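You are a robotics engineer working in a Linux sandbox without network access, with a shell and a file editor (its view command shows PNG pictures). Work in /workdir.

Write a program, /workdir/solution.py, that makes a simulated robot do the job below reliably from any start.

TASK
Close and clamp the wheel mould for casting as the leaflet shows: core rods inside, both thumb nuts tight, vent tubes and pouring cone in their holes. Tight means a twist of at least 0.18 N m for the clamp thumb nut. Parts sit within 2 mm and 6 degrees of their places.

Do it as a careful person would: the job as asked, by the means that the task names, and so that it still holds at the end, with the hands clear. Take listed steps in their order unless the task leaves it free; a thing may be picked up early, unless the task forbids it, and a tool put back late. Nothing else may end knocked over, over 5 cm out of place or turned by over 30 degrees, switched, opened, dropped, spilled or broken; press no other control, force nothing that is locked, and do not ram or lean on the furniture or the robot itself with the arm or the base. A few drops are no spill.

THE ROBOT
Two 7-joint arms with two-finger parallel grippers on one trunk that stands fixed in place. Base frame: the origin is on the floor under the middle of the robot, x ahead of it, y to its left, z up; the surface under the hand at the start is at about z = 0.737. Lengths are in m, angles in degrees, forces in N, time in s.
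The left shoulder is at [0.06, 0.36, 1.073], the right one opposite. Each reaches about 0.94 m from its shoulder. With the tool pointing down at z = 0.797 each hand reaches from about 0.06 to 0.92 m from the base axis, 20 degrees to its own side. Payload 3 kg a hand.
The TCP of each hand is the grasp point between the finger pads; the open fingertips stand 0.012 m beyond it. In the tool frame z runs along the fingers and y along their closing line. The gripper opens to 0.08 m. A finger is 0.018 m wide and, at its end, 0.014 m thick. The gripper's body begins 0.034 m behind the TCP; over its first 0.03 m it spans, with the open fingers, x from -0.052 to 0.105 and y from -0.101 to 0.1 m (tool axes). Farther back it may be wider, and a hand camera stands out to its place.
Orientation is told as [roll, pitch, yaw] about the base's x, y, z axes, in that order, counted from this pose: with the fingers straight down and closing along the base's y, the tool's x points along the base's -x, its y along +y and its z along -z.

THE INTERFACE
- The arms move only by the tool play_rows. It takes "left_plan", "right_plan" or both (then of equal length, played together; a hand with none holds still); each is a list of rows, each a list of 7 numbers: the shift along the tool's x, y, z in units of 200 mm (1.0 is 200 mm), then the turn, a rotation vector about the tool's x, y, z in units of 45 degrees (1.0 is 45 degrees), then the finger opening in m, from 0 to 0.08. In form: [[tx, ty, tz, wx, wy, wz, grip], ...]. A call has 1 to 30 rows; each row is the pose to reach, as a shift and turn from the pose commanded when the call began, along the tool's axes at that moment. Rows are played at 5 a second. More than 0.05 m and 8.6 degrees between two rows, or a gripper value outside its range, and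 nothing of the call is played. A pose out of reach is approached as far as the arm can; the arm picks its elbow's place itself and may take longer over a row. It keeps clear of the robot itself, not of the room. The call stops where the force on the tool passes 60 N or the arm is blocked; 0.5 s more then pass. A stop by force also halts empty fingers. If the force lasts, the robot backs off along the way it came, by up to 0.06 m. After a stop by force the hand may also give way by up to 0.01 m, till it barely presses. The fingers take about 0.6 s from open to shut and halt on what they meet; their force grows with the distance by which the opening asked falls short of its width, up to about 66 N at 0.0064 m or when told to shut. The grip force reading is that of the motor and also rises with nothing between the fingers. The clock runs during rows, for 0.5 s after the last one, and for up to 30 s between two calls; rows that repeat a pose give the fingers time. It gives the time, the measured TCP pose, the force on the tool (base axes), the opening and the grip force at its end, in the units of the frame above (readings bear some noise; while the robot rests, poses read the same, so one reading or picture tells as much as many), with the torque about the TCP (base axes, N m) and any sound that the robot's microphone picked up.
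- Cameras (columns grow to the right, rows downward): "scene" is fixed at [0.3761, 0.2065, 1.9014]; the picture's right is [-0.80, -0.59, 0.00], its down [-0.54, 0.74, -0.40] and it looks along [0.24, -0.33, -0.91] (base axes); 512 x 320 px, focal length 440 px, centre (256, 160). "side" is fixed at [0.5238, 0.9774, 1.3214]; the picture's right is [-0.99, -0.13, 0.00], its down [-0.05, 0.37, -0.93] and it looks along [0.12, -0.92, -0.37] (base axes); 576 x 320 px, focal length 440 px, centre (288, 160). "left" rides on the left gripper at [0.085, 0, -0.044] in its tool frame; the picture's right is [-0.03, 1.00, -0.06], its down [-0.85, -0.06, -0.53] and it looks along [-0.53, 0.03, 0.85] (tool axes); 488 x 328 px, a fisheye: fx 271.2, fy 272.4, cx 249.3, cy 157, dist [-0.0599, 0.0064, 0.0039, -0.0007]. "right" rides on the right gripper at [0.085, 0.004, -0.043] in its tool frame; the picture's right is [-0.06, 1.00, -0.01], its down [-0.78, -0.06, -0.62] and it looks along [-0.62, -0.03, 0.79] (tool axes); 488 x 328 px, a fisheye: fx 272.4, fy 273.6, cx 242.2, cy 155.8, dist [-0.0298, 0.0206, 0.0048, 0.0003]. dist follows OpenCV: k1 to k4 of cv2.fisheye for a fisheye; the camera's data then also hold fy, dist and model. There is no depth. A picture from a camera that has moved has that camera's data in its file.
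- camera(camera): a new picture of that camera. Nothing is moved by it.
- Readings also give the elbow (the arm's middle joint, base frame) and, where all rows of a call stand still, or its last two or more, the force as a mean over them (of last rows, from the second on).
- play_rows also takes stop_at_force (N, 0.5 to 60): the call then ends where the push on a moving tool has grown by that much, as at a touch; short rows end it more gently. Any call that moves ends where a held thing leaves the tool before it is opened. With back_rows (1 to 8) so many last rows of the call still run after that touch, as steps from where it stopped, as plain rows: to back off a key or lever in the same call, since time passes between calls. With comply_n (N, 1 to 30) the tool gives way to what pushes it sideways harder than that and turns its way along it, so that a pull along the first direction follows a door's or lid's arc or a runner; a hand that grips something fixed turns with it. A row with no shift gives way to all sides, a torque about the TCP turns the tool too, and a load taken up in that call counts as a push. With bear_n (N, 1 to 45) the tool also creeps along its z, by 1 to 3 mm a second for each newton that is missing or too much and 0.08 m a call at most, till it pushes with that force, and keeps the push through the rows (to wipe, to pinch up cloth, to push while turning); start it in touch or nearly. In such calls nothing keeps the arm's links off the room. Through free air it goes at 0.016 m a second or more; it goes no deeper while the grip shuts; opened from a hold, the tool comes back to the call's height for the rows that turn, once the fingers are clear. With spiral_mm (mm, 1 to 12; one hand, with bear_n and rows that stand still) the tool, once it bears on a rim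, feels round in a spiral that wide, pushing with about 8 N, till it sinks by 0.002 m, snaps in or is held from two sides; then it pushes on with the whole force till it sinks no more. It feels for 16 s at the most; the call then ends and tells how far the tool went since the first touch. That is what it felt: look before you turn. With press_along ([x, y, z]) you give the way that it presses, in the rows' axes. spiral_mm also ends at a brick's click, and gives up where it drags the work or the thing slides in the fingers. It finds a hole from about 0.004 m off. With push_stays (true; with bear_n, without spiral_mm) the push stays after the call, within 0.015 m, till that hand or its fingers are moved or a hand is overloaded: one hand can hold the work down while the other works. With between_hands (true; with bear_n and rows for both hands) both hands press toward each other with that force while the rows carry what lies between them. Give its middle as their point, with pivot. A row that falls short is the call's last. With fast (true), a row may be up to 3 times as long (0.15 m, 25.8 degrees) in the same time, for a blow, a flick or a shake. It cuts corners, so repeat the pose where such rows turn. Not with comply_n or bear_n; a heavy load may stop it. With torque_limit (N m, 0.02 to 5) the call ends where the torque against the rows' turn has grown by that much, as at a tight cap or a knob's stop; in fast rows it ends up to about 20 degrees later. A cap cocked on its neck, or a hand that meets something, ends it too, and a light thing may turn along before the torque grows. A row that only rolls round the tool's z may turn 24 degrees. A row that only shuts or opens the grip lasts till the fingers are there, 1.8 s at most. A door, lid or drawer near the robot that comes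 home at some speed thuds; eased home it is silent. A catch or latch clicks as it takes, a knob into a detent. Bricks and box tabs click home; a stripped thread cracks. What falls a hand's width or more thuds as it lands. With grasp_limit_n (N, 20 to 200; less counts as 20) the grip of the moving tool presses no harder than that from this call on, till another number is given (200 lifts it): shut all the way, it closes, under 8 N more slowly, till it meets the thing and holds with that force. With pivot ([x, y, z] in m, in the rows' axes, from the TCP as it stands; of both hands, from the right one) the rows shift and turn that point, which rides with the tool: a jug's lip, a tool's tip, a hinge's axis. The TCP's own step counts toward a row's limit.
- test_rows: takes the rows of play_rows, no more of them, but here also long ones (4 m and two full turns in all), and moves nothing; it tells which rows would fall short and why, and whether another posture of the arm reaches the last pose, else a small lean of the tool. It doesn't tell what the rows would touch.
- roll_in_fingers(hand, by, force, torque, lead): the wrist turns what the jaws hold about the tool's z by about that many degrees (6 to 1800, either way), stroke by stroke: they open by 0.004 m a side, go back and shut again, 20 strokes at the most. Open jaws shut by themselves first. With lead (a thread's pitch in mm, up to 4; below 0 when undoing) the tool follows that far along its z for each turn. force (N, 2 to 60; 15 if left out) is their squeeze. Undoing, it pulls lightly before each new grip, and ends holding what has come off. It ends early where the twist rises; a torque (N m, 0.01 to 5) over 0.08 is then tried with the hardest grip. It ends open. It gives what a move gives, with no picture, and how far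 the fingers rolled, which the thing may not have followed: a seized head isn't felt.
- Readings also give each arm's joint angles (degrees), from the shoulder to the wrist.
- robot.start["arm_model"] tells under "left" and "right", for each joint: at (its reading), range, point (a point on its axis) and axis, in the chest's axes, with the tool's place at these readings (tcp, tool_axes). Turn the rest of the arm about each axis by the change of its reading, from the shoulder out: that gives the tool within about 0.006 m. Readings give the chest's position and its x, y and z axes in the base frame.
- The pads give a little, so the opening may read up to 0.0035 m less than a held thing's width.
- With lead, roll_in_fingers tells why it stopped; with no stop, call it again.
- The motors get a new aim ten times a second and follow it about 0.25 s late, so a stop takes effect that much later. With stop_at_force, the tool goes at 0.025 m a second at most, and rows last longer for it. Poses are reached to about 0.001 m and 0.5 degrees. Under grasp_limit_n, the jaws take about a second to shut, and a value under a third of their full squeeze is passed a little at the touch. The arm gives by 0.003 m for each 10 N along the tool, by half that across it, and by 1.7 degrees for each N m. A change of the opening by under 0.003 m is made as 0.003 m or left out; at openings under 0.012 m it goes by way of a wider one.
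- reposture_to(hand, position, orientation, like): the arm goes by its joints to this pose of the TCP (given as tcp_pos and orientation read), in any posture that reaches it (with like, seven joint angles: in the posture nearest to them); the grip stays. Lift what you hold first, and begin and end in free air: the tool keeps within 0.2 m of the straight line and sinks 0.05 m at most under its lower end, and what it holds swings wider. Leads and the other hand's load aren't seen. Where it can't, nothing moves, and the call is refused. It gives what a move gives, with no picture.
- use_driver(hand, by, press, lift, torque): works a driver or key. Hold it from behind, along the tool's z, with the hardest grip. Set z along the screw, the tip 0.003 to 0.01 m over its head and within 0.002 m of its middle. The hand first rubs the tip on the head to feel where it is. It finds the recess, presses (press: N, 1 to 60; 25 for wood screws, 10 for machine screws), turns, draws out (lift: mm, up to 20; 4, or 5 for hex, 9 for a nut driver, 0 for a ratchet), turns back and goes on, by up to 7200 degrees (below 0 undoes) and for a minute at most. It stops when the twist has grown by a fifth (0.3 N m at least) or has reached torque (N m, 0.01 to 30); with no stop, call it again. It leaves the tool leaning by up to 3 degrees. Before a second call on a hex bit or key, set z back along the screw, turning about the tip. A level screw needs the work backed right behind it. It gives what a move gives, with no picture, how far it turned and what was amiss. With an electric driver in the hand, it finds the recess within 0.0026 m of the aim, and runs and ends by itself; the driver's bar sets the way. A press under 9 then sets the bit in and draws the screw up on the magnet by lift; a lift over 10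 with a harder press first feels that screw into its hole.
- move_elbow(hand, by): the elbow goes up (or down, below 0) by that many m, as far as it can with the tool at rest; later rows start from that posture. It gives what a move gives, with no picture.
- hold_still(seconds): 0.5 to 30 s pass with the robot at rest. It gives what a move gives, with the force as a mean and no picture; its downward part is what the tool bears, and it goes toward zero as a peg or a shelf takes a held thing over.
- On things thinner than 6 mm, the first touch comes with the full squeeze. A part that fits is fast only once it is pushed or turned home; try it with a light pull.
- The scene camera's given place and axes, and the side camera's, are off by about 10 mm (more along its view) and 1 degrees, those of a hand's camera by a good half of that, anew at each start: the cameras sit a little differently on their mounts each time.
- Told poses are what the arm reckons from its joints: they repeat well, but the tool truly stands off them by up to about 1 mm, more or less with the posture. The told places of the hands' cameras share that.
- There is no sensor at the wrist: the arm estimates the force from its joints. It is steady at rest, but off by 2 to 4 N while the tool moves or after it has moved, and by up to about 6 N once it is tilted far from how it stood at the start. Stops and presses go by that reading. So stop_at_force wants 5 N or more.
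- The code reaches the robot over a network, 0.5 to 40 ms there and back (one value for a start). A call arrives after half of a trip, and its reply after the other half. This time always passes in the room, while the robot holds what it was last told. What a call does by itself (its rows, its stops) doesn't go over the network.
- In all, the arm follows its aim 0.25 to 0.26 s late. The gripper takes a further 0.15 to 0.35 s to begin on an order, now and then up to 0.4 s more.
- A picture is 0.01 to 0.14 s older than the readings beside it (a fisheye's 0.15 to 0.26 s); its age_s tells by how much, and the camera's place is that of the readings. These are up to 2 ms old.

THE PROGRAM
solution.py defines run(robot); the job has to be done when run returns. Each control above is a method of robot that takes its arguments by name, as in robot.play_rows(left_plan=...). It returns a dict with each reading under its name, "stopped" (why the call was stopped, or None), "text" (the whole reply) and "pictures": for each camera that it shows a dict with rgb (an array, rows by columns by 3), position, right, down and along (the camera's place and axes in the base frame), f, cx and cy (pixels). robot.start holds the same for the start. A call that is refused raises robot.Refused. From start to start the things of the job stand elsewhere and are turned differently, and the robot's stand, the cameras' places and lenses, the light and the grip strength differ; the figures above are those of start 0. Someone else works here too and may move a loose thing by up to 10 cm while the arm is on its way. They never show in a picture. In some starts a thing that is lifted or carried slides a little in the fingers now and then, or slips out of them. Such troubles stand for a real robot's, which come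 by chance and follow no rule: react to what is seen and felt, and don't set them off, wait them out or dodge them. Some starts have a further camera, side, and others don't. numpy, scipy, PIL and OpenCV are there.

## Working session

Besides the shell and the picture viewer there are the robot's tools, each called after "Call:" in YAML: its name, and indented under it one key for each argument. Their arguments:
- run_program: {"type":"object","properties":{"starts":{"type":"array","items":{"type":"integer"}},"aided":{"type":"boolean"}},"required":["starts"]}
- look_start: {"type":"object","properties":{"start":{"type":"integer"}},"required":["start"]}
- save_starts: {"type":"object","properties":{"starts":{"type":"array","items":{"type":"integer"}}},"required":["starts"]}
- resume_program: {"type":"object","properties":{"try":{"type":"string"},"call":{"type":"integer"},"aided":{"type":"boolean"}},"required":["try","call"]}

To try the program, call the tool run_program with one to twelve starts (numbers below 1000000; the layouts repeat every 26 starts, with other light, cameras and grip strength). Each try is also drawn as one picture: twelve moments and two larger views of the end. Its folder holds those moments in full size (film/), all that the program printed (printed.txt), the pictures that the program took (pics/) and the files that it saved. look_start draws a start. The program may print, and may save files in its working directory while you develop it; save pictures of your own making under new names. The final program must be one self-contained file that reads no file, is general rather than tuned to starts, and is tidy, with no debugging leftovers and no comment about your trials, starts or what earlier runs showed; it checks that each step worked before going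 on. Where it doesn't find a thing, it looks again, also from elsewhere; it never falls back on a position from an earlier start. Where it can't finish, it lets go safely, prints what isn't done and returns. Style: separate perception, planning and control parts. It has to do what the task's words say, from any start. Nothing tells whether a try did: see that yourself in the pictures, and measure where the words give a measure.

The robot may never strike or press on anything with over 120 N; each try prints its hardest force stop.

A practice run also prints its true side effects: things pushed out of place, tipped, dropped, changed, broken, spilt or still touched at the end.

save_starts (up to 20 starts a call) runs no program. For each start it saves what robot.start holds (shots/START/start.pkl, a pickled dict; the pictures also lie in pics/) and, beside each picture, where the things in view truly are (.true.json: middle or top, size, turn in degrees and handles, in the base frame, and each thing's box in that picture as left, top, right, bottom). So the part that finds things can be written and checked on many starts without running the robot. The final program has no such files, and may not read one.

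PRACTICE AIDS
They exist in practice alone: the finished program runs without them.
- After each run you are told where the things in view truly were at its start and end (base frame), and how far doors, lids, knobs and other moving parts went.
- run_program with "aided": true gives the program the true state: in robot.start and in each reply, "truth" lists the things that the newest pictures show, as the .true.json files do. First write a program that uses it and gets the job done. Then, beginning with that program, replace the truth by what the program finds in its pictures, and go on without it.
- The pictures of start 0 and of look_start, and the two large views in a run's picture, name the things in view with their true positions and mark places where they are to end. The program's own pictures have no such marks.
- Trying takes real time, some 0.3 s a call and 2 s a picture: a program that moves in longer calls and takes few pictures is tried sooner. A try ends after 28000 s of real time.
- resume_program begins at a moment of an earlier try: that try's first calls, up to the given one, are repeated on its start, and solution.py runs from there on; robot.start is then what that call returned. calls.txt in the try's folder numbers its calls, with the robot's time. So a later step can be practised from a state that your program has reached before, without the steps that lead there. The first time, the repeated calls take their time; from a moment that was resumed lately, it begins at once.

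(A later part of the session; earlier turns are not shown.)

```bash
cd /workdir && cat src/20_fit.py
```

```text
# ======================================================================================================
# Perception: cameras, fitting shapes to pictures, and finding the parts
# ======================================================================================================

class Part:
    """One thing in the room: its shape, its pose and the metres to a millimetre of its shape."""

    def __init__(self, shape, pose, size):
        self.shape, self.pose, self.size = shape, pose, size

    @property
    def origin(self):
        return self.pose[:3, 3]

    @property
    def middle(self):
        return self.to_base(self.shape.height / 2 * UP)

    def to_base(self, points):
        return transform(self.pose, np.asarray(points) * self.size)

    def to_own(self, points):
        return transform(inverse(self.pose), points) / self.size

    def skin(self):
        return self.to_base(self.shape.skin)

    def at(self, pose):
        return Part(self.shape, pose, self.size)

    def hides(self, eye, points, grow):
        eye, points = self.to_own(eye), self.to_own(points)
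        return np.any([solid.blocks(eye, points, grow) for solid in self.shape.solids], axis=0)


def finger_blocks(gap):
    """The two fingers in the tool's frame, in millimetres."""
    sections = ((9.0, 0.0, 14.0, -7.0, 12.0), (10.0, 8.0, 21.0, -18.0, -7.0), (11.0, 12.0, 32.0, -45.0, -18.0))
    blocks = []
    for sign, (half_width, inner, outer, back, front) in itertools.product(BOTH, sections):
        near, far = sorted((sign * (gap / MM / 2 + inner), sign * (gap / MM / 2 + outer)))
        blocks.append(Block((-half_width, near, back), (half_width, far, front)))
    return blocks


def told_pose(picture):
    axes = np.column_stack([picture["right"], picture["down"], picture["along"]])
    return frame(Rotation.from_matrix(axes).as_matrix(), picture["position"])


class Mount:
    """How a camera sits on what carries it. The pose starts as the told one and is corrected by calibration."""

    def __init__(self, pose):
        self.pose = pose


class View:
    """A picture, with the pose of the tool that carried the camera. A fixed camera has no fingers."""

    def __init__(self, picture, mount, tool, gap=None):
        self.image = picture["rgb"].astype(np.float32)
        self.mount, self.tool = mount, tool
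        self.fingers = [] if gap is None else finger_blocks(gap)
        self.focal = np.array([picture["f"], picture.get("fy", picture["f"])])
        self.centre = np.array([picture["cx"], picture["cy"]])
        self.distortion = picture.get("dist")

    @property
    def camera(self):
        return self.tool @ self.mount.pose

    @property
    def eye(self):
        return self.camera[:3, 3]

    def project(self, points):
        local = transform(inverse(self.camera), points)
        if self.distortion is None:
            gain = 1 / np.maximum(local[..., 2], 1e-6)
        else:
            radius = np.hypot(local[..., 0], local[..., 1]) + 1e-12
            angle = np.minimum(np.arctan2(radius, local[..., 2]), 1.6)
            gain = angle * np.polyval([*self.distortion[::-1], 1.0], angle ** 2) / radius
        return local[..., :2] * gain[..., None] * self.focal + self.centre

    def shows(self, points):
        """Which points lie inside the picture and not behind the fingers."""
        pixels = self.project(points)
        inside = (pixels > 4).all(1) & (pixels < np.array(self.image.shape[1::-1]) - 5).all(1)
        inside &= np.linalg.norm((pixels - self.centre) / self.focal, axis=1) < 0.95
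        to_tool = inverse(self.tool)
        eye, local = transform(to_tool, self.eye) / MM, transform(to_tool, points) / MM
        for block in self.fingers:
            inside[inside] = ~block.blocks(eye, local[inside], 1.2)
        return inside


def sample(image, pixels, method=cv2.INTER_LINEAR):
    pixels = pixels.astype(np.float32)
    return cv2.remap(image, pixels[..., 0], pixels[..., 1], method, borderMode=cv2.BORDER_REPLICATE)


class Outline:
    """The edges of a part that a view should show, and where the picture has them."""

    FAINT, CLEAR = 4.0, 16.0

    def __init__(self, part, view, others):
        self.view = view
        pixel = np.linalg.norm(part.middle - view.eye) / view.focal[0] / part.size
        table = part.shape.edges(part.to_own(view.eye), pixel * (1.5 if part.shape.round else 2.5))
        points = part.to_base(table[:, :3])
        seen = view.shows(points) & ~part.hides(view.eye, points, -0.3)
        for other in others:
            if other is not part:
                seen &= ~other.hides(view.eye, points + 2 * MM * unit(view.eye - points), 0.8)
        table, self.points = table[seen], points[seen]
        self.pixels, self.tint = view.project(self.points), table[:, 9:]
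        self.tinted = self.tint.any(1)
        slope = np.stack([view.project(self.points + 1e-6 * step) - self.pixels for step in np.eye(3)], 2) / 1e-6
        along, inward = (np.einsum("nij,nj->ni", slope, table[:, i:i + 3] @ part.pose[:3, :3].T) for i in (3, 6))
        across = unit(along)[:, ::-1] * [-1, 1]
        self.normal = across * np.where((across * inward).sum(1) < 0, -1, 1)[:, None]
        self.gradient = np.einsum("ni,nij->nj", self.normal, slope)

    def __len__(self):
        return int(self.tinted.sum())

    def best_shift(self, span):
        """The shift in the picture that lays most of the outline on edges of the right colour change."""
        smooth = cv2.GaussianBlur(self.view.image, (0, 0), 1.3)
        shifts = np.array(list(itertools.product(np.arange(-span, span + 1, 1.5), repeat=2)))
        some = np.flatnonzero(self.tinted)[::len(self) // 200 + 1]
        pixels, rise = self.pixels[some, None] + shifts, 0
        for axis in (0, 1):
            change = sample(cv2.Sobel(smooth, cv2.CV_32F, 1 - axis, axis, scale=1 / 8), pixels)
            rise = rise + np.einsum("nsc,nc->ns", change, self.tint[some]) * self.normal[some, axis, None]
        score = np.tanh(np.maximum(rise, 0) / 5).sum(0) * (1 - 0.1 * (shifts ** 2).sum(1) / span ** 2)
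        return shifts[score.argmax()]

    def trace(self, reach, shift=(0.0, 0.0)):
        """For each sample: how many pixels inward its edge lies, and how clear that edge is (0 to 1)."""
        steps = np.arange(-reach - 1.5, reach + 1.6, 0.5)
        line = (self.pixels + shift)[:, None] + steps[:, None] * self.normal[:, None]
        sideways = (self.normal[:, ::-1] * [-1, 1])[:, None]
        profile = np.mean([sample(self.view.image, line + k * sideways, cv2.INTER_CUBIC) for k in (-1, 0, 1)], 0)
        change, places = profile[:, 3:] - profile[:, :-3], steps[3:] - 0.75
        size = np.linalg.norm(change, axis=2)
        fitting = np.where(self.tinted[:, None], 2 * np.einsum("nsc,nc->ns", change, self.tint), size * (reach < 3))
        strength = np.clip(fitting, 0, size)
        peak = (size[:, 1:-1] >= size[:, 2:]) & (size[:, 1:-1] > size[:, :-2])
        merit = peak * np.tanh(strength[:, 1:-1] / 30) * np.exp(-0.7 * (places[1:-1] / reach) ** 2)
        rows, best = np.arange(len(size)), merit.argmax(1) + 1
        before, top, after = (size[rows, best + k] for k in (-1, 0, 1))
        found = places[best] + np.clip(0.25 * (before - after) / np.minimum(before - 2 * top + after, -1e-6), -1, 1)
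        # The bright side of an edge spreads a little into the dark one.
        contrast = change[rows, best].sum(1) / (np.abs(profile[rows, best] + profile[rows, best + 3]).sum(1) + 3)
        clarity = np.clip((strength[rows, best] - self.FAINT) / (self.CLEAR - self.FAINT), 0, 1)
        return found + 0.33 * contrast, clarity * (merit.max(1) > 0)

    def equations(self, reach, span):
        """Offsets in pixels and their robust weights."""
        shift = self.best_shift(span) if span else np.zeros(2)
        offset, clarity = self.trace(reach, shift)
        return offset + self.normal @ shift, clarity / (1 + (4 * offset / reach) ** 2) / (0.3 * reach) ** 2

    def motion_columns(self, pose):
        """How the samples move in the picture when the part shifts along and turns about a frame's axes."""
        lever = np.cross(self.points - pose[:3, 3], self.gradient)
        return np.hstack([self.gradient @ pose[:3, :3], np.radians(lever) @ pose[:3, :3]])

    def hits(self):
        offset, clarity = self.trace(2)
        return ((np.abs(offset) < 1.0) & (clarity > 0.15))[self.tinted]


def outlines(part, views, others):
    return [outline for outline in (Outline(part, view, others) for view in views) if len(outline) >= 6]


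def support(part, views, others):
    """The share of a part's outline that the pictures bear out."""
    hits = np.concatenate([np.zeros(4)] + [outline.hits() for outline in outlines(part, views, others)])
    return hits.mean()


def twist(step):
    return frame(rotation(step[3:]), step[:3])


def spread(across, up, tilt, yaw):
    """How far a part may be from where it is thought to be, in millimetres and degrees."""
    return np.array([across * MM, across * MM, up * MM, tilt, tilt, yaw])


def fit(part, views, others, doubt, span=0, reaches=(5, 3, 2, 2), about=None):
    """Move a part onto its edges in the views, and tell how well it then fits.

    The doubt is told along and about the axes of the frame `about`. With a span, the outline is first
    slid by up to that many pixels.
    """
    about = upright(part.middle) if about is None else about
    start, total = inverse(about) @ part.pose, np.zeros(6)
    for index, reach in enumerate(reaches):
        matrix, pull = np.diag(doubt ** -2.0), -total / doubt ** 2
        for outline in outlines(part, views, others):
            offset, weight = outline.equations(reach, 0 if index else span)
            columns = outline.motion_columns(about)
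            matrix, pull = matrix + columns.T @ (columns * weight[:, None]), pull + columns.T @ (weight * offset)
        total += np.linalg.solve(matrix, pull)
        part.pose = about @ twist(total) @ start
    return support(part, views, others)


def calibrate(bed, views, span, reaches):
    """Correct a hand camera's mount, with the bed's pose and the parts' size, from views of the bed.

    Each view may be shifted a little by itself, as the tool stands slightly off its told pose.
    """
    mount = views[0].mount
    doubt = np.concatenate([spread(10, 10, 0.02, 5), spread(6, 8, 0.7, 0.7), [0.03], [0.3 * MM] * 3 * len(views)])
    total = np.zeros(len(doubt))
    for index, reach in enumerate(reaches):
        matrix, pull = np.diag(doubt ** -2.0), -total / doubt ** 2
        for number, view in enumerate(views):
            own = slice(13 + 3 * number, 16 + 3 * number)
            for outline in outlines(bed.at(shifted(bed.pose, total[own])), [view], []):
                offset, weight = outline.equations(reach, span if index == 0 and view is views[-1] else 0)
                columns = np.zeros((len(offset), len(doubt)))
                columns[:, :6] = outline.motion_columns(bed.pose)
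                columns[:, 6:12] = -outline.motion_columns(view.camera)
                columns[:, 12] = ((outline.points - bed.origin) * outline.gradient).sum(1)
                columns[:, own] = outline.gradient
                matrix, pull = matrix + columns.T @ (columns * weight[:, None]), pull + columns.T @ (weight * offset)
        step = np.linalg.solve(matrix, pull)
        total += step
        bed.pose, mount.pose = bed.pose @ twist(step[:6]), mount.pose @ twist(step[6:12])
        bed.size *= 1 + step[12]
    return [support(bed.at(shifted(bed.pose, own)), [view], []) for view, own in zip(views, total[13:].reshape(-1, 3))]
```

```bash
cd /workdir && cat src/40_plan.py src/50_arm.py dev/wrap.py tools/lib.py tools/truth.py tools/mont.py
```

```text
# ======================================================================================================
# Planning: what an arm reaches, what a hand would touch, and how to take each part
# ======================================================================================================

def tool_pose(origin, yaw, lean=0.0):
    """The tool with its camera looking toward `yaw` and its fingers leaning that way by `lean`."""
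    return frame(rotation(yaw * UP) @ rotation([0, -lean, 0]) @ FINGERS_DOWN, origin)


class Reach:
    """The limits of one arm: how far it stretches and how far its wrist turns."""

    def __init__(self, start, side):
        model = start["arm_model"][side]
        points, along = np.array(model["point"]), np.array(model["tool_axes"][2])
        self.outward = 1 if side == "left" else -1
        self.shoulder = np.array(start["chest position"]) + points[0] @ np.array(start["chest axes"])
        self.length = np.linalg.norm(points[3] - points[0]) + np.linalg.norm(points[4] - points[3])
        hand = np.array(model["tcp"]) - points[4]
        self.hand_length, self.wrist_offset = hand @ along, np.linalg.norm(np.cross(hand, along))

    def spare(self, pose):
        """How much farther the arm could stretch at a pose."""
        along, ray = pose[:3, 2], pose[:3, 3] - self.shoulder
        wrist = ray - self.hand_length * along - self.wrist_offset * unit(ray - (ray @ along) * along)
        return self.length - np.linalg.norm(wrist)

    def facing(self, point):
        """The yaw at which the hand looks straight away from the shoulder."""
        return bearing(point - self.shoulder)

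    def angles(self, pose):
        """A pose's tilt about the base's x and y, and its yaw as the wrist would reach it."""
        tilt = swing(UP, -pose[:3, 2])
        middle = self.facing(pose[:3, 3]) - 45 * self.outward
        yaw = bearing(-(rotation(-tilt) @ pose[:3, 0]))
        return np.array([tilt[0], tilt[1], middle + wrapped(yaw - middle)])

    @staticmethod
    def axes(angles):
        return rotation([angles[0], angles[1], 0]) @ rotation(angles[2] * UP) @ FINGERS_DOWN

    def wrist_turn(self, pose):
        """How far the hand is turned toward the robot's middle from looking straight away from the shoulder."""
        return self.outward * (self.facing(pose[:3, 3]) - self.angles(pose)[2])


# ======================================================================================================
# Control: moving an arm, and what a hand does with a part
# ======================================================================================================

class Arm:
    """One arm with its gripper and camera. Every move is reckoned from the measured pose."""

    ROW_SHIFT, ROW_TURN, ROWS_A_CALL = 0.04, 7.5, 30

    def __init__(self, robot, side, readings):
        self.robot, self.side, self.readings = robot, side, readings
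        self.reach = Reach(robot.start, side)
        self.opening = 0.08
        self.told_mounts = [inverse(self.pose) @ told_pose(robot.start["pictures"][side])]
        self.mount = Mount(self.told_mounts[0])

    def reading(self, name):
        return np.array(self.readings[f"{self.side}_{name}"], float)

    @property
    def pose(self):
        axes = Rotation.from_euler("xyz", self.reading("orientation"), degrees=True).as_matrix() @ FINGERS_DOWN
        return frame(axes, self.reading("tcp_pos"))

    @property
    def gap(self):
        return float(self.reading("finger_gap"))

    def call(self, control, **arguments):
        reply = getattr(self.robot, control)(**arguments)
        self.readings.update({name: value for name, value in reply.items() if name.startswith(("left_", "right_"))})
        return reply

    def play(self, poses, **options):
        """Play poses as the rows of one call."""
        to_tool = inverse(self.pose)
        steps = [to_tool @ pose for pose in poses]
        rows = [[*(step[:3, 3] / 0.2), *(rotation_vector(step[:3, :3]) / 45), self.opening] for step in steps]
        return self.call("play_rows", **{f"{self.side}_plan": np.array(rows).tolist()}, **options)

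    def path(self, stations, stride):
        """Poses from here through the stations, turning the way that the wrist can follow."""
        poses, here = [], self.pose
        for there in stations:
            first, last = self.reach.angles(here), self.reach.angles(there)
            way = there[:3, 3] - here[:3, 3]
            turn = np.linalg.norm((last - first)[:2]) + abs(last[2] - first[2])
            count = int(max(np.linalg.norm(way) / stride, turn / self.ROW_TURN)) + 1
            for share in np.linspace(0, 1, count + 1)[1:]:
                poses.append(frame(Reach.axes(first + share * (last - first)), here[:3, 3] + share * way))
            here = there
        return poses

    def move(self, *stations, stride=ROW_SHIFT, rest=0, **options):
        """Go through the stations. Tells whether the arm got there without being stopped."""
        poses = self.path(stations, stride) + [stations[-1]] * rest
        for first in range(0, len(poses), self.ROWS_A_CALL):
            if first and np.linalg.norm(poses[first - 1][:3, 3] - self.pose[:3, 3]) > 0.008:
                return False
            if self.play(poses[first:first + self.ROWS_A_CALL], **options)["stopped"]:
                return False
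        return True

    def set_opening(self, opening, **options):
        self.opening = float(np.clip(opening, 0, 0.08))
        self.play([self.pose] * 2, **options)

    def look(self):
        """A picture of the hand's camera. The tool's and the camera's readings are averaged, as both are noisy."""
        picture = self.robot.camera(camera=self.side)["pictures"][self.side]
        camera = told_pose(picture)
        self.told_mounts.append(inverse(self.pose) @ camera)
        tool = camera @ inverse(np.mean(self.told_mounts, axis=0))
        return View(picture, self.mount, shifted(tool, (self.pose[:3, 3] - tool[:3, 3]) / 2), self.gap)


import pickle as _pk, time as _tm, traceback as _tb
np.set_printoptions(precision=2, suppress=True, linewidth=200)
class Tap:
    """Development only: records every call."""
    def __init__(s, robot):
        s.r = robot; s.start = robot.start; s.Refused = robot.Refused; s.log = [('start', {}, robot.start)]; s.truth = robot.start.get('truth')
    def __getattr__(s, n):
        def f(**kw):
            r = getattr(s.r, n)(**kw); s.log.append((n, kw, r))
            if r.get('truth'): s.truth = r['truth']
            odd = [l for l in r['text'].split('\n') if not l.startswith(('left_', 'right_', 'chest', 'clock', 'taken', 'stops so far', 'hardest', 'left joints', 'right joints'))]
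            if odd: print(f'   [{len(s.log) - 1}] {n}', ' | '.join(odd).replace('the commanded pose is now the measured one', '').replace('(the readings are from after the stop)', '')[:330])
            return r
        return f
_SH = {'clamp bed': BED, 'pink mould half': PINK_HALF, 'blue mould half': BLUE_HALF, 'pressure plate': PLATE, 'clamp thumb nut': NUT, 'pouring cone': CONE, 'brass core rod': ROD, 'vent tube': TUBE}
def true_parts(T, size):
    return [Part(_SH[t['name']], upright(t['centre'][:2] + [t['foot_top_z'][0]], t['yaw']), size) for t in T if t['name'] in _SH]
def note(*a):
    print(f"[{len(TAP.log) - 1} t={[r['clock'] for _, _, r in TAP.log if 'clock' in r][-1]:.0f}]", *a)
_run = run
def run(robot):
    global TAP
    TAP = Tap(robot); t = _tm.process_time()
    try:
        _run(TAP)
    except Exception:
        print(_tb.format_exc()); raise
    finally:
        _pk.dump(TAP.log, open('log.pkl', 'wb')); print('cpu', round(_tm.process_time() - t))
import os; os.environ.setdefault('OPENBLAS_NUM_THREADS','1')
import sys,glob,pickle,time
sys.path.insert(0,'/workdir/tools')
from mont import mont
for _f in sorted(glob.glob('/workdir/src/*.py')): exec(compile(open(_f).read(),_f,'exec'))
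np.set_printoptions(precision=2,suppress=True,linewidth=170)
SH={'clamp bed':BED,'pink mould half':PINK_HALF,'blue mould half':BLUE_HALF,'pressure plate':PLATE,'clamp thumb nut':NUT,'pouring cone':CONE,'brass core rod':ROD,'vent tube':TUBE}
def true_parts(T):
    s=[t for t in T if t['name']=='teal project board'][0]['size'][0]/0.7*MM
    return [Part(SH[t['name']],upright(t['centre'][:2]+[t['foot_top_z'][0]],t['yaw']),s) for t in T if t['name'] in SH]
def draw(view,parts,others=None,fx=3,crop=None,flip=True):
    im=cv2.resize(view.image.clip(0,255).astype('u1'),None,fx=fx,fy=fx,interpolation=cv2.INTER_CUBIC); P=[]
    for p in parts:
        for o in outlines(p,[view],parts if others is None else others):
            off,cl=o.trace(2); P.append(o.pixels)
            for a,g in zip(o.pixels,(abs(off)<1)&(cl>.15)): cv2.circle(im,tuple(np.int32((a*fx+(fx-1)/2)*16)),14,(255,255,0) if g else (255,0,255),-1,cv2.LINE_AA,4)
    if crop:
        c=(view.project(parts[0].middle)*fx).astype(int); w,h=crop
        x=int(np.clip(c[0]-w//2,0,im.shape[1]-w)); y=int(np.clip(c[1]-h//2,0,im.shape[0]-h)); im=im[y:y+h,x:x+w]
    return im[::-1,::-1] if flip else im
import json,glob,pickle,sys
def things(s):
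    out={}
    for f in glob.glob(f'/workdir/shots/{s}/pics/*.true.json'):
        for t in json.load(open(f))['things']:
            out[(t['name'],tuple(t.get('centre',t.get('top',[]))))]=t
    return sorted(out.values(),key=lambda t:t['name'])
if __name__=='__main__':
    for s in map(int,sys.argv[1:]):
        d=pickle.load(open(f'/workdir/shots/{s}/start.pkl','rb'))
        print('---',s,d['left_tcp_pos'],d['right_tcp_pos'],d['right_orientation'],list(d['pictures']))
        for t in things(s): print('  ',t['name'],t.get('centre'),t['size'],t['yaw'],t['tilt'],t['foot_top_z'], {k:v for k,v in t.items() if k not in('name','centre','size','yaw','tilt','foot_top_z','box')} or '')
import sys,pickle,cv2,numpy as np
def mont(ims,cols,fx=1,out='/workdir/view/m.png',labels=None):
    h=max(i.shape[0] for i in ims); w=max(i.shape[1] for i in ims)
    o=[]
    for k,i in enumerate(ims):
        if i.ndim==2: i=cv2.cvtColor(i,cv2.COLOR_GRAY2RGB)
        i=cv2.copyMakeBorder(np.ascontiguousarray(i),0,h-i.shape[0],0,w-i.shape[1],0)
        if fx!=1: i=cv2.resize(i,None,fx=fx,fy=fx,interpolation=cv2.INTER_CUBIC if fx>1 else cv2.INTER_AREA)
        if labels: cv2.putText(i,str(labels[k]),(4,14),0,0.45,(255,255,0),1)
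        o.append(i)
    while len(o)%cols: o.append(o[0]*0)
    cv2.imwrite(out,np.vstack([np.hstack(o[i:i+cols]) for i in range(0,len(o),cols)])[:,:,::-1])
if __name__=='__main__':
    L=pickle.load(open(sys.argv[1]+'/log.pkl','rb'))
    idx=eval(sys.argv[2]); cols=int(sys.argv[3]); fx=float(sys.argv[4])
    crop=eval(sys.argv[5]) if len(sys.argv)>5 else (0,328,0,488)
    mont([L[i]['pic']['rgb'][::-1,::-1][crop[0]:crop[1],crop[2]:crop[3]] for i in idx],cols,fx,labels=[f"{i} {L[i]['tag']}" for i in idx])
```

View /workdir/start0/pics/000_scene.png

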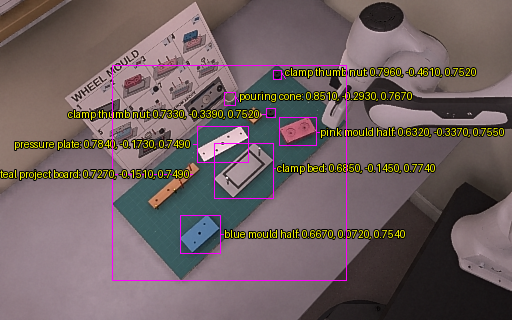

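```bash
cd /workdir && python tools/truth.py 24 0 && cat dev/ex3.py dev/ex4.py && python - <<'E'
import pickle
d=pickle.load(open('shots/24/start.pkl','rb'))
print(d.keys()); print(d['arm_model']['left']); print(d['text'][:1500])
E
```

```text
--- 24 [0.5814, 0.2632, 1.0769] [0.4787, -0.2411, 0.9878] [0.0, 0.0, -0.1] ['scene', 'right', 'left', 'side']
   blue mould half [0.547, 0.163, 0.754] [0.1, 0.054, 0.018] 148.0 0 [0.745, 0.763] 
   brass core rod [0.68, 0.227, 0.76] [0.006, 0.006, 0.03] 94.0 0 [0.745, 0.775] 
   brass core rod [0.705, 0.191, 0.762] [0.006, 0.006, 0.03] 153.0 0 [0.747, 0.777] 
   clamp bed [0.594, -0.013, 0.775] [0.17, 0.084, 0.061] -90.0 0 [0.745, 0.806] 
   clamp thumb nut [0.751, 0.09, 0.752] [0.026, 0.026, 0.014] 153.0 0 [0.745, 0.759] 
   clamp thumb nut [0.737, -0.306, 0.752] [0.026, 0.026, 0.014] 84.0 0 [0.745, 0.759] 
   pink mould half [0.581, -0.182, 0.756] [0.1, 0.054, 0.022] -61.0 0 [0.745, 0.767] 
   pouring cone [0.731, -0.162, 0.768] [0.034, 0.034, 0.046] -127.0 0 [0.745, 0.791] 
   pressure plate [0.693, -0.03, 0.749] [0.156, 0.048, 0.008] 78.0 0 [0.745, 0.753] 
   teal project board [0.639, -0.013, 0.749] [0.699, 0.309, 0.025] -90.0 0 [0.736, 0.761] 
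   vent tube [0.685, 0.144, 0.773] [0.005, 0.005, 0.055] 107.0 0 [0.745, 0.8] 
   vent tube [0.704, 0.101, 0.775] [0.005, 0.005, 0.055] -67.0 0 [0.747, 0.802] 
--- 0 [0.4245, 0.5674, 1.082] [0.5133, -0.3226, 1.0526] [0.0, 0.0, 0.0] ['scene', 'right', 'left', 'side']
   blue mould half [0.667, 0.072, 0.754] [0.094, 0.051, 0.017] 80.0 0 [0.745, 0.762] 
   brass core rod [0.797, 0.021, 0.759] [0.006, 0.006, 0.028] -65.0 0 [0.745, 0.773] 
   clamp bed [0.685, -0.145, 0.774] [0.159, 0.079, 0.057] -99.0 0 [0.745, 0.802] 
   clamp thumb nut [0.733, -0.339, 0.752] [0.024, 0.024, 0.013] 90.0 0 [0.745, 0.758] 
   clamp thumb nut [0.796, -0.461, 0.752] [0.024, 0.024, 0.013] 130.0 0 [0.745, 0.758] 
   pink mould half [0.632, -0.337, 0.755] [0.094, 0.051, 0.02] 61.0 0 [0.745, 0.766] 
   pouring cone [0.851, -0.293, 0.767] [0.032, 0.032, 0.043] 4.0 0 [0.745, 0.788] 
   pressure plate [0.784, -0.173, 0.749] [0.146, 0.045, 0.008] 68.0 0 [0.745, 0.753] 
   teal project board [0.727, -0.151, 0.749] [0.657, 0.291, 0.023] -99.0 0 [0.737, 0.76] 
   vent tube [0.79, -0.002, 0.771] [0.005, 0.005, 0.052] -100.0 0 [0.745, 0.797] 
   vent tube [0.803, -0.054, 0.773] [0.005, 0.005, 0.052] -98.0 0 [0.747, 0.799] 
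def run(robot):
    rd = dict(robot.start); L, R = Arm(robot, 'left', rd), Arm(robot, 'right', rd)
    for A, B, s in ((L, R, 1), (R, L, -1)):
        A.move(tool_pose([0.48, 0.3 * s, 1.0], 0))
        B.move(tool_pose([0.45, -0.16 * s, 1.0], 90 * s, 50), rest=2)
        A.move(tool_pose([0.48, 0.10 * s, 0.97], 0), rest=2); B.look()
        A.move(tool_pose([0.45, 0.10 * s, 0.97], -90 * s), rest=2); B.look()
        A.move(tool_pose([0.45, 0.12 * s, 0.97], 60 * s), rest=2); B.look()
        A.move(tool_pose([0.48, 0.3 * s, 1.0], 0))
    # how well do small corrections land?
    R.move(tool_pose([0.42, -0.32, 1.0], 0))
    for tgt in (tool_pose([0.6, 0.0, 0.86], 0), tool_pose([0.62, 0.03, 0.86], -90), tool_pose([0.74, 0.0, 0.86], -30)):
        L.move(shifted(tgt, [0.05, 0, 0.04]))
        for dz in (20, 20, 20, 20, 8, 6, 5, 4, 3, 3, 3, 0, -10):
            t = shifted(tgt, dz * MM * UP); L.move(t)
            print(dz, (L.pose - t)[:3, 3] / MM, rotation_vector(L.pose[:3, :3] @ t[:3, :3].T), L.reading('contact_force'))
def run(robot):
    rd = dict(robot.start); L, R = Arm(robot, 'left', rd), Arm(robot, 'right', rd)
    R.move(tool_pose([0.42, -0.32, 1.0], 0))
    L.move(tool_pose([0.62, 0.03, 0.88], 0), rest=3)
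    P0 = L.pose
    def rows(*rs, **kw):
        L.call('play_rows', left_plan=[[r[0] / 200, r[1] / 200, r[2] / 200] + [a / 45 for a in (list(r[3:]) + [0, 0, 0])[:3]] + [0.08] for r in rs], **kw)
        d = inverse(P0) @ L.pose
        return np.r_[d[:3, 3] / MM, rotation_vector(d[:3, :3])]
    def show(t, o, k=slice(0, 3)):
        print(t); print(np.round(np.array(o).T[k], 1))
    show('still', [rows((0, 0, 0)) for i in range(6)])
    show('x +0.1 steps', [rows((0.1, 0, 0)) for i in range(16)])
    show('x -0.2 steps', [rows((-0.2, 0, 0)) for i in range(12)])
    show('y +0.2 steps', [rows((0, 0.2, 0)) for i in range(12)])
    show('y -0.2 steps', [rows((0, -0.2, 0)) for i in range(12)])
    show('up 5 and down', [rows((0, 0, -5), (0, 0, -5), (0, 0, -2.5), (0, 0, 0), (0, 0, 0)) for i in range(8)])
    show('up 5 and down, y+0.1', [rows((0, .1, -5), (0, .1, -5), (0, .1, -2.5), (0, .1, 0), (0, .1, 0)) for i in range(10)])
    show('up 5 and down, x-0.1', [rows((-.1, 0, -5), (-.1, 0, -5), (-.1, 0, -2.5), (-.1, 0, 0), (-.1, 0, 0)) for i in range(10)])
    show('down 1.5 steps', [rows((0, 0, 1.5)) - [0, 0, 1.5 * (i + 1), 0, 0, 0] for i in range(12)])
    show('yaw 0.1 steps', [rows((0, 0, 0, 0, 0, 0.1)) for i in range(12)], slice(5, 6))
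    show('yaw away and back +0.1', [rows((0, 0, 0, 0, 0, -1.5), (0, 0, 0, 0, 0, -1.5), (0, 0, 0, 0, 0, 0.1)) for i in range(10)], slice(0, 6))
dict_keys(['stopped', 'text', 'clock', 'left_tcp_pos', 'left_orientation', 'left_contact_force', 'left_wrist_torque', 'left_finger_gap', 'left_gripper_force', 'left_joint angles', 'left_elbow', 'right_tcp_pos', 'right_orientation', 'right_contact_force', 'right_wrist_torque', 'right_finger_gap', 'right_gripper_force', 'right_joint angles', 'right_elbow', 'chest position', 'chest axes', 'pictures', 'arm_model'])
{'at': [7.88, -3.14, 2.59, 121.36, 0.15, 61.85, 10.42], 'range': [[-164.0, 164.0], [-99.0, 99.0], [-164.0, 164.0], [6.0, 174.0], [-164.0, 164.0], [-33.0, 179.0], [-209.0, 119.0]], 'point': [[0.06, 0.36, 0.0], [0.06, 0.36, 0.0], [0.0428, 0.3624, 0.3155], [0.1238, 0.3474, 0.32], [0.495, 0.2792, 0.2111], [0.495, 0.2792, 0.2111], [0.5814, 0.2633, 0.104]], 'axis': [[0.0, 0.0, -1.0], [0.137, 0.9906, 0.0], [0.0543, -0.0075, -0.9985], [0.1815, 0.9834, 0.0025], [-0.8667, 0.1588, 0.473], [0.1803, 0.9836, 0.0002], [0.0012, -0.0004, 1.0]], 'slides': [False, False, False, False, False, False, False], 'tcp': [0.5813, 0.2634, 0.004], 'tool_axes': [[-1.0, -0.0005, 0.0012], [-0.0005, 1.0, 0.0004], [-0.0012, 0.0004, -1.0]]}
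clock: 0.0
left_tcp_pos: [0.5814, 0.2632, 1.0769]
left_orientation: [0.0, 0.1, 0.0]
left_contact_force: [0.0, 0.0, 0.0]
left_wrist_torque: [0.0, 0.0, 0.0]
left_finger_gap: 0.0799
left_gripper_force: 0.0
left_joint angles: [7.9, -3.1, 2.6, 121.4, 0.1, 61.8, 10.4]
left_elbow: [0.124, 0.3468, 1.3931]
right_tcp_pos: [0.4787, -0.2411, 0.9878]
right_orientation: [0.0, 0.0, -0.1]
right_contact_force: [0.0, 0.0, 0.0]
right_wrist_torque: [0.0, 0.0, 0.0]
right_finger_gap: 0.0799
right_gripper_force: 0.0
right_joint angles: [8.4, -12.6, 7.5, 146.0, 2.3, 46.5, 14.2]
right_elbow: [0.069, -0.3479, 1.3989]
chest position: [-0.0, 0.0, 1.073]
chest axes: [[1.0, -0.0003, 0.0], [0.0003, 1.0, 0.0], [0.0, 0.0, 1.0]]
```

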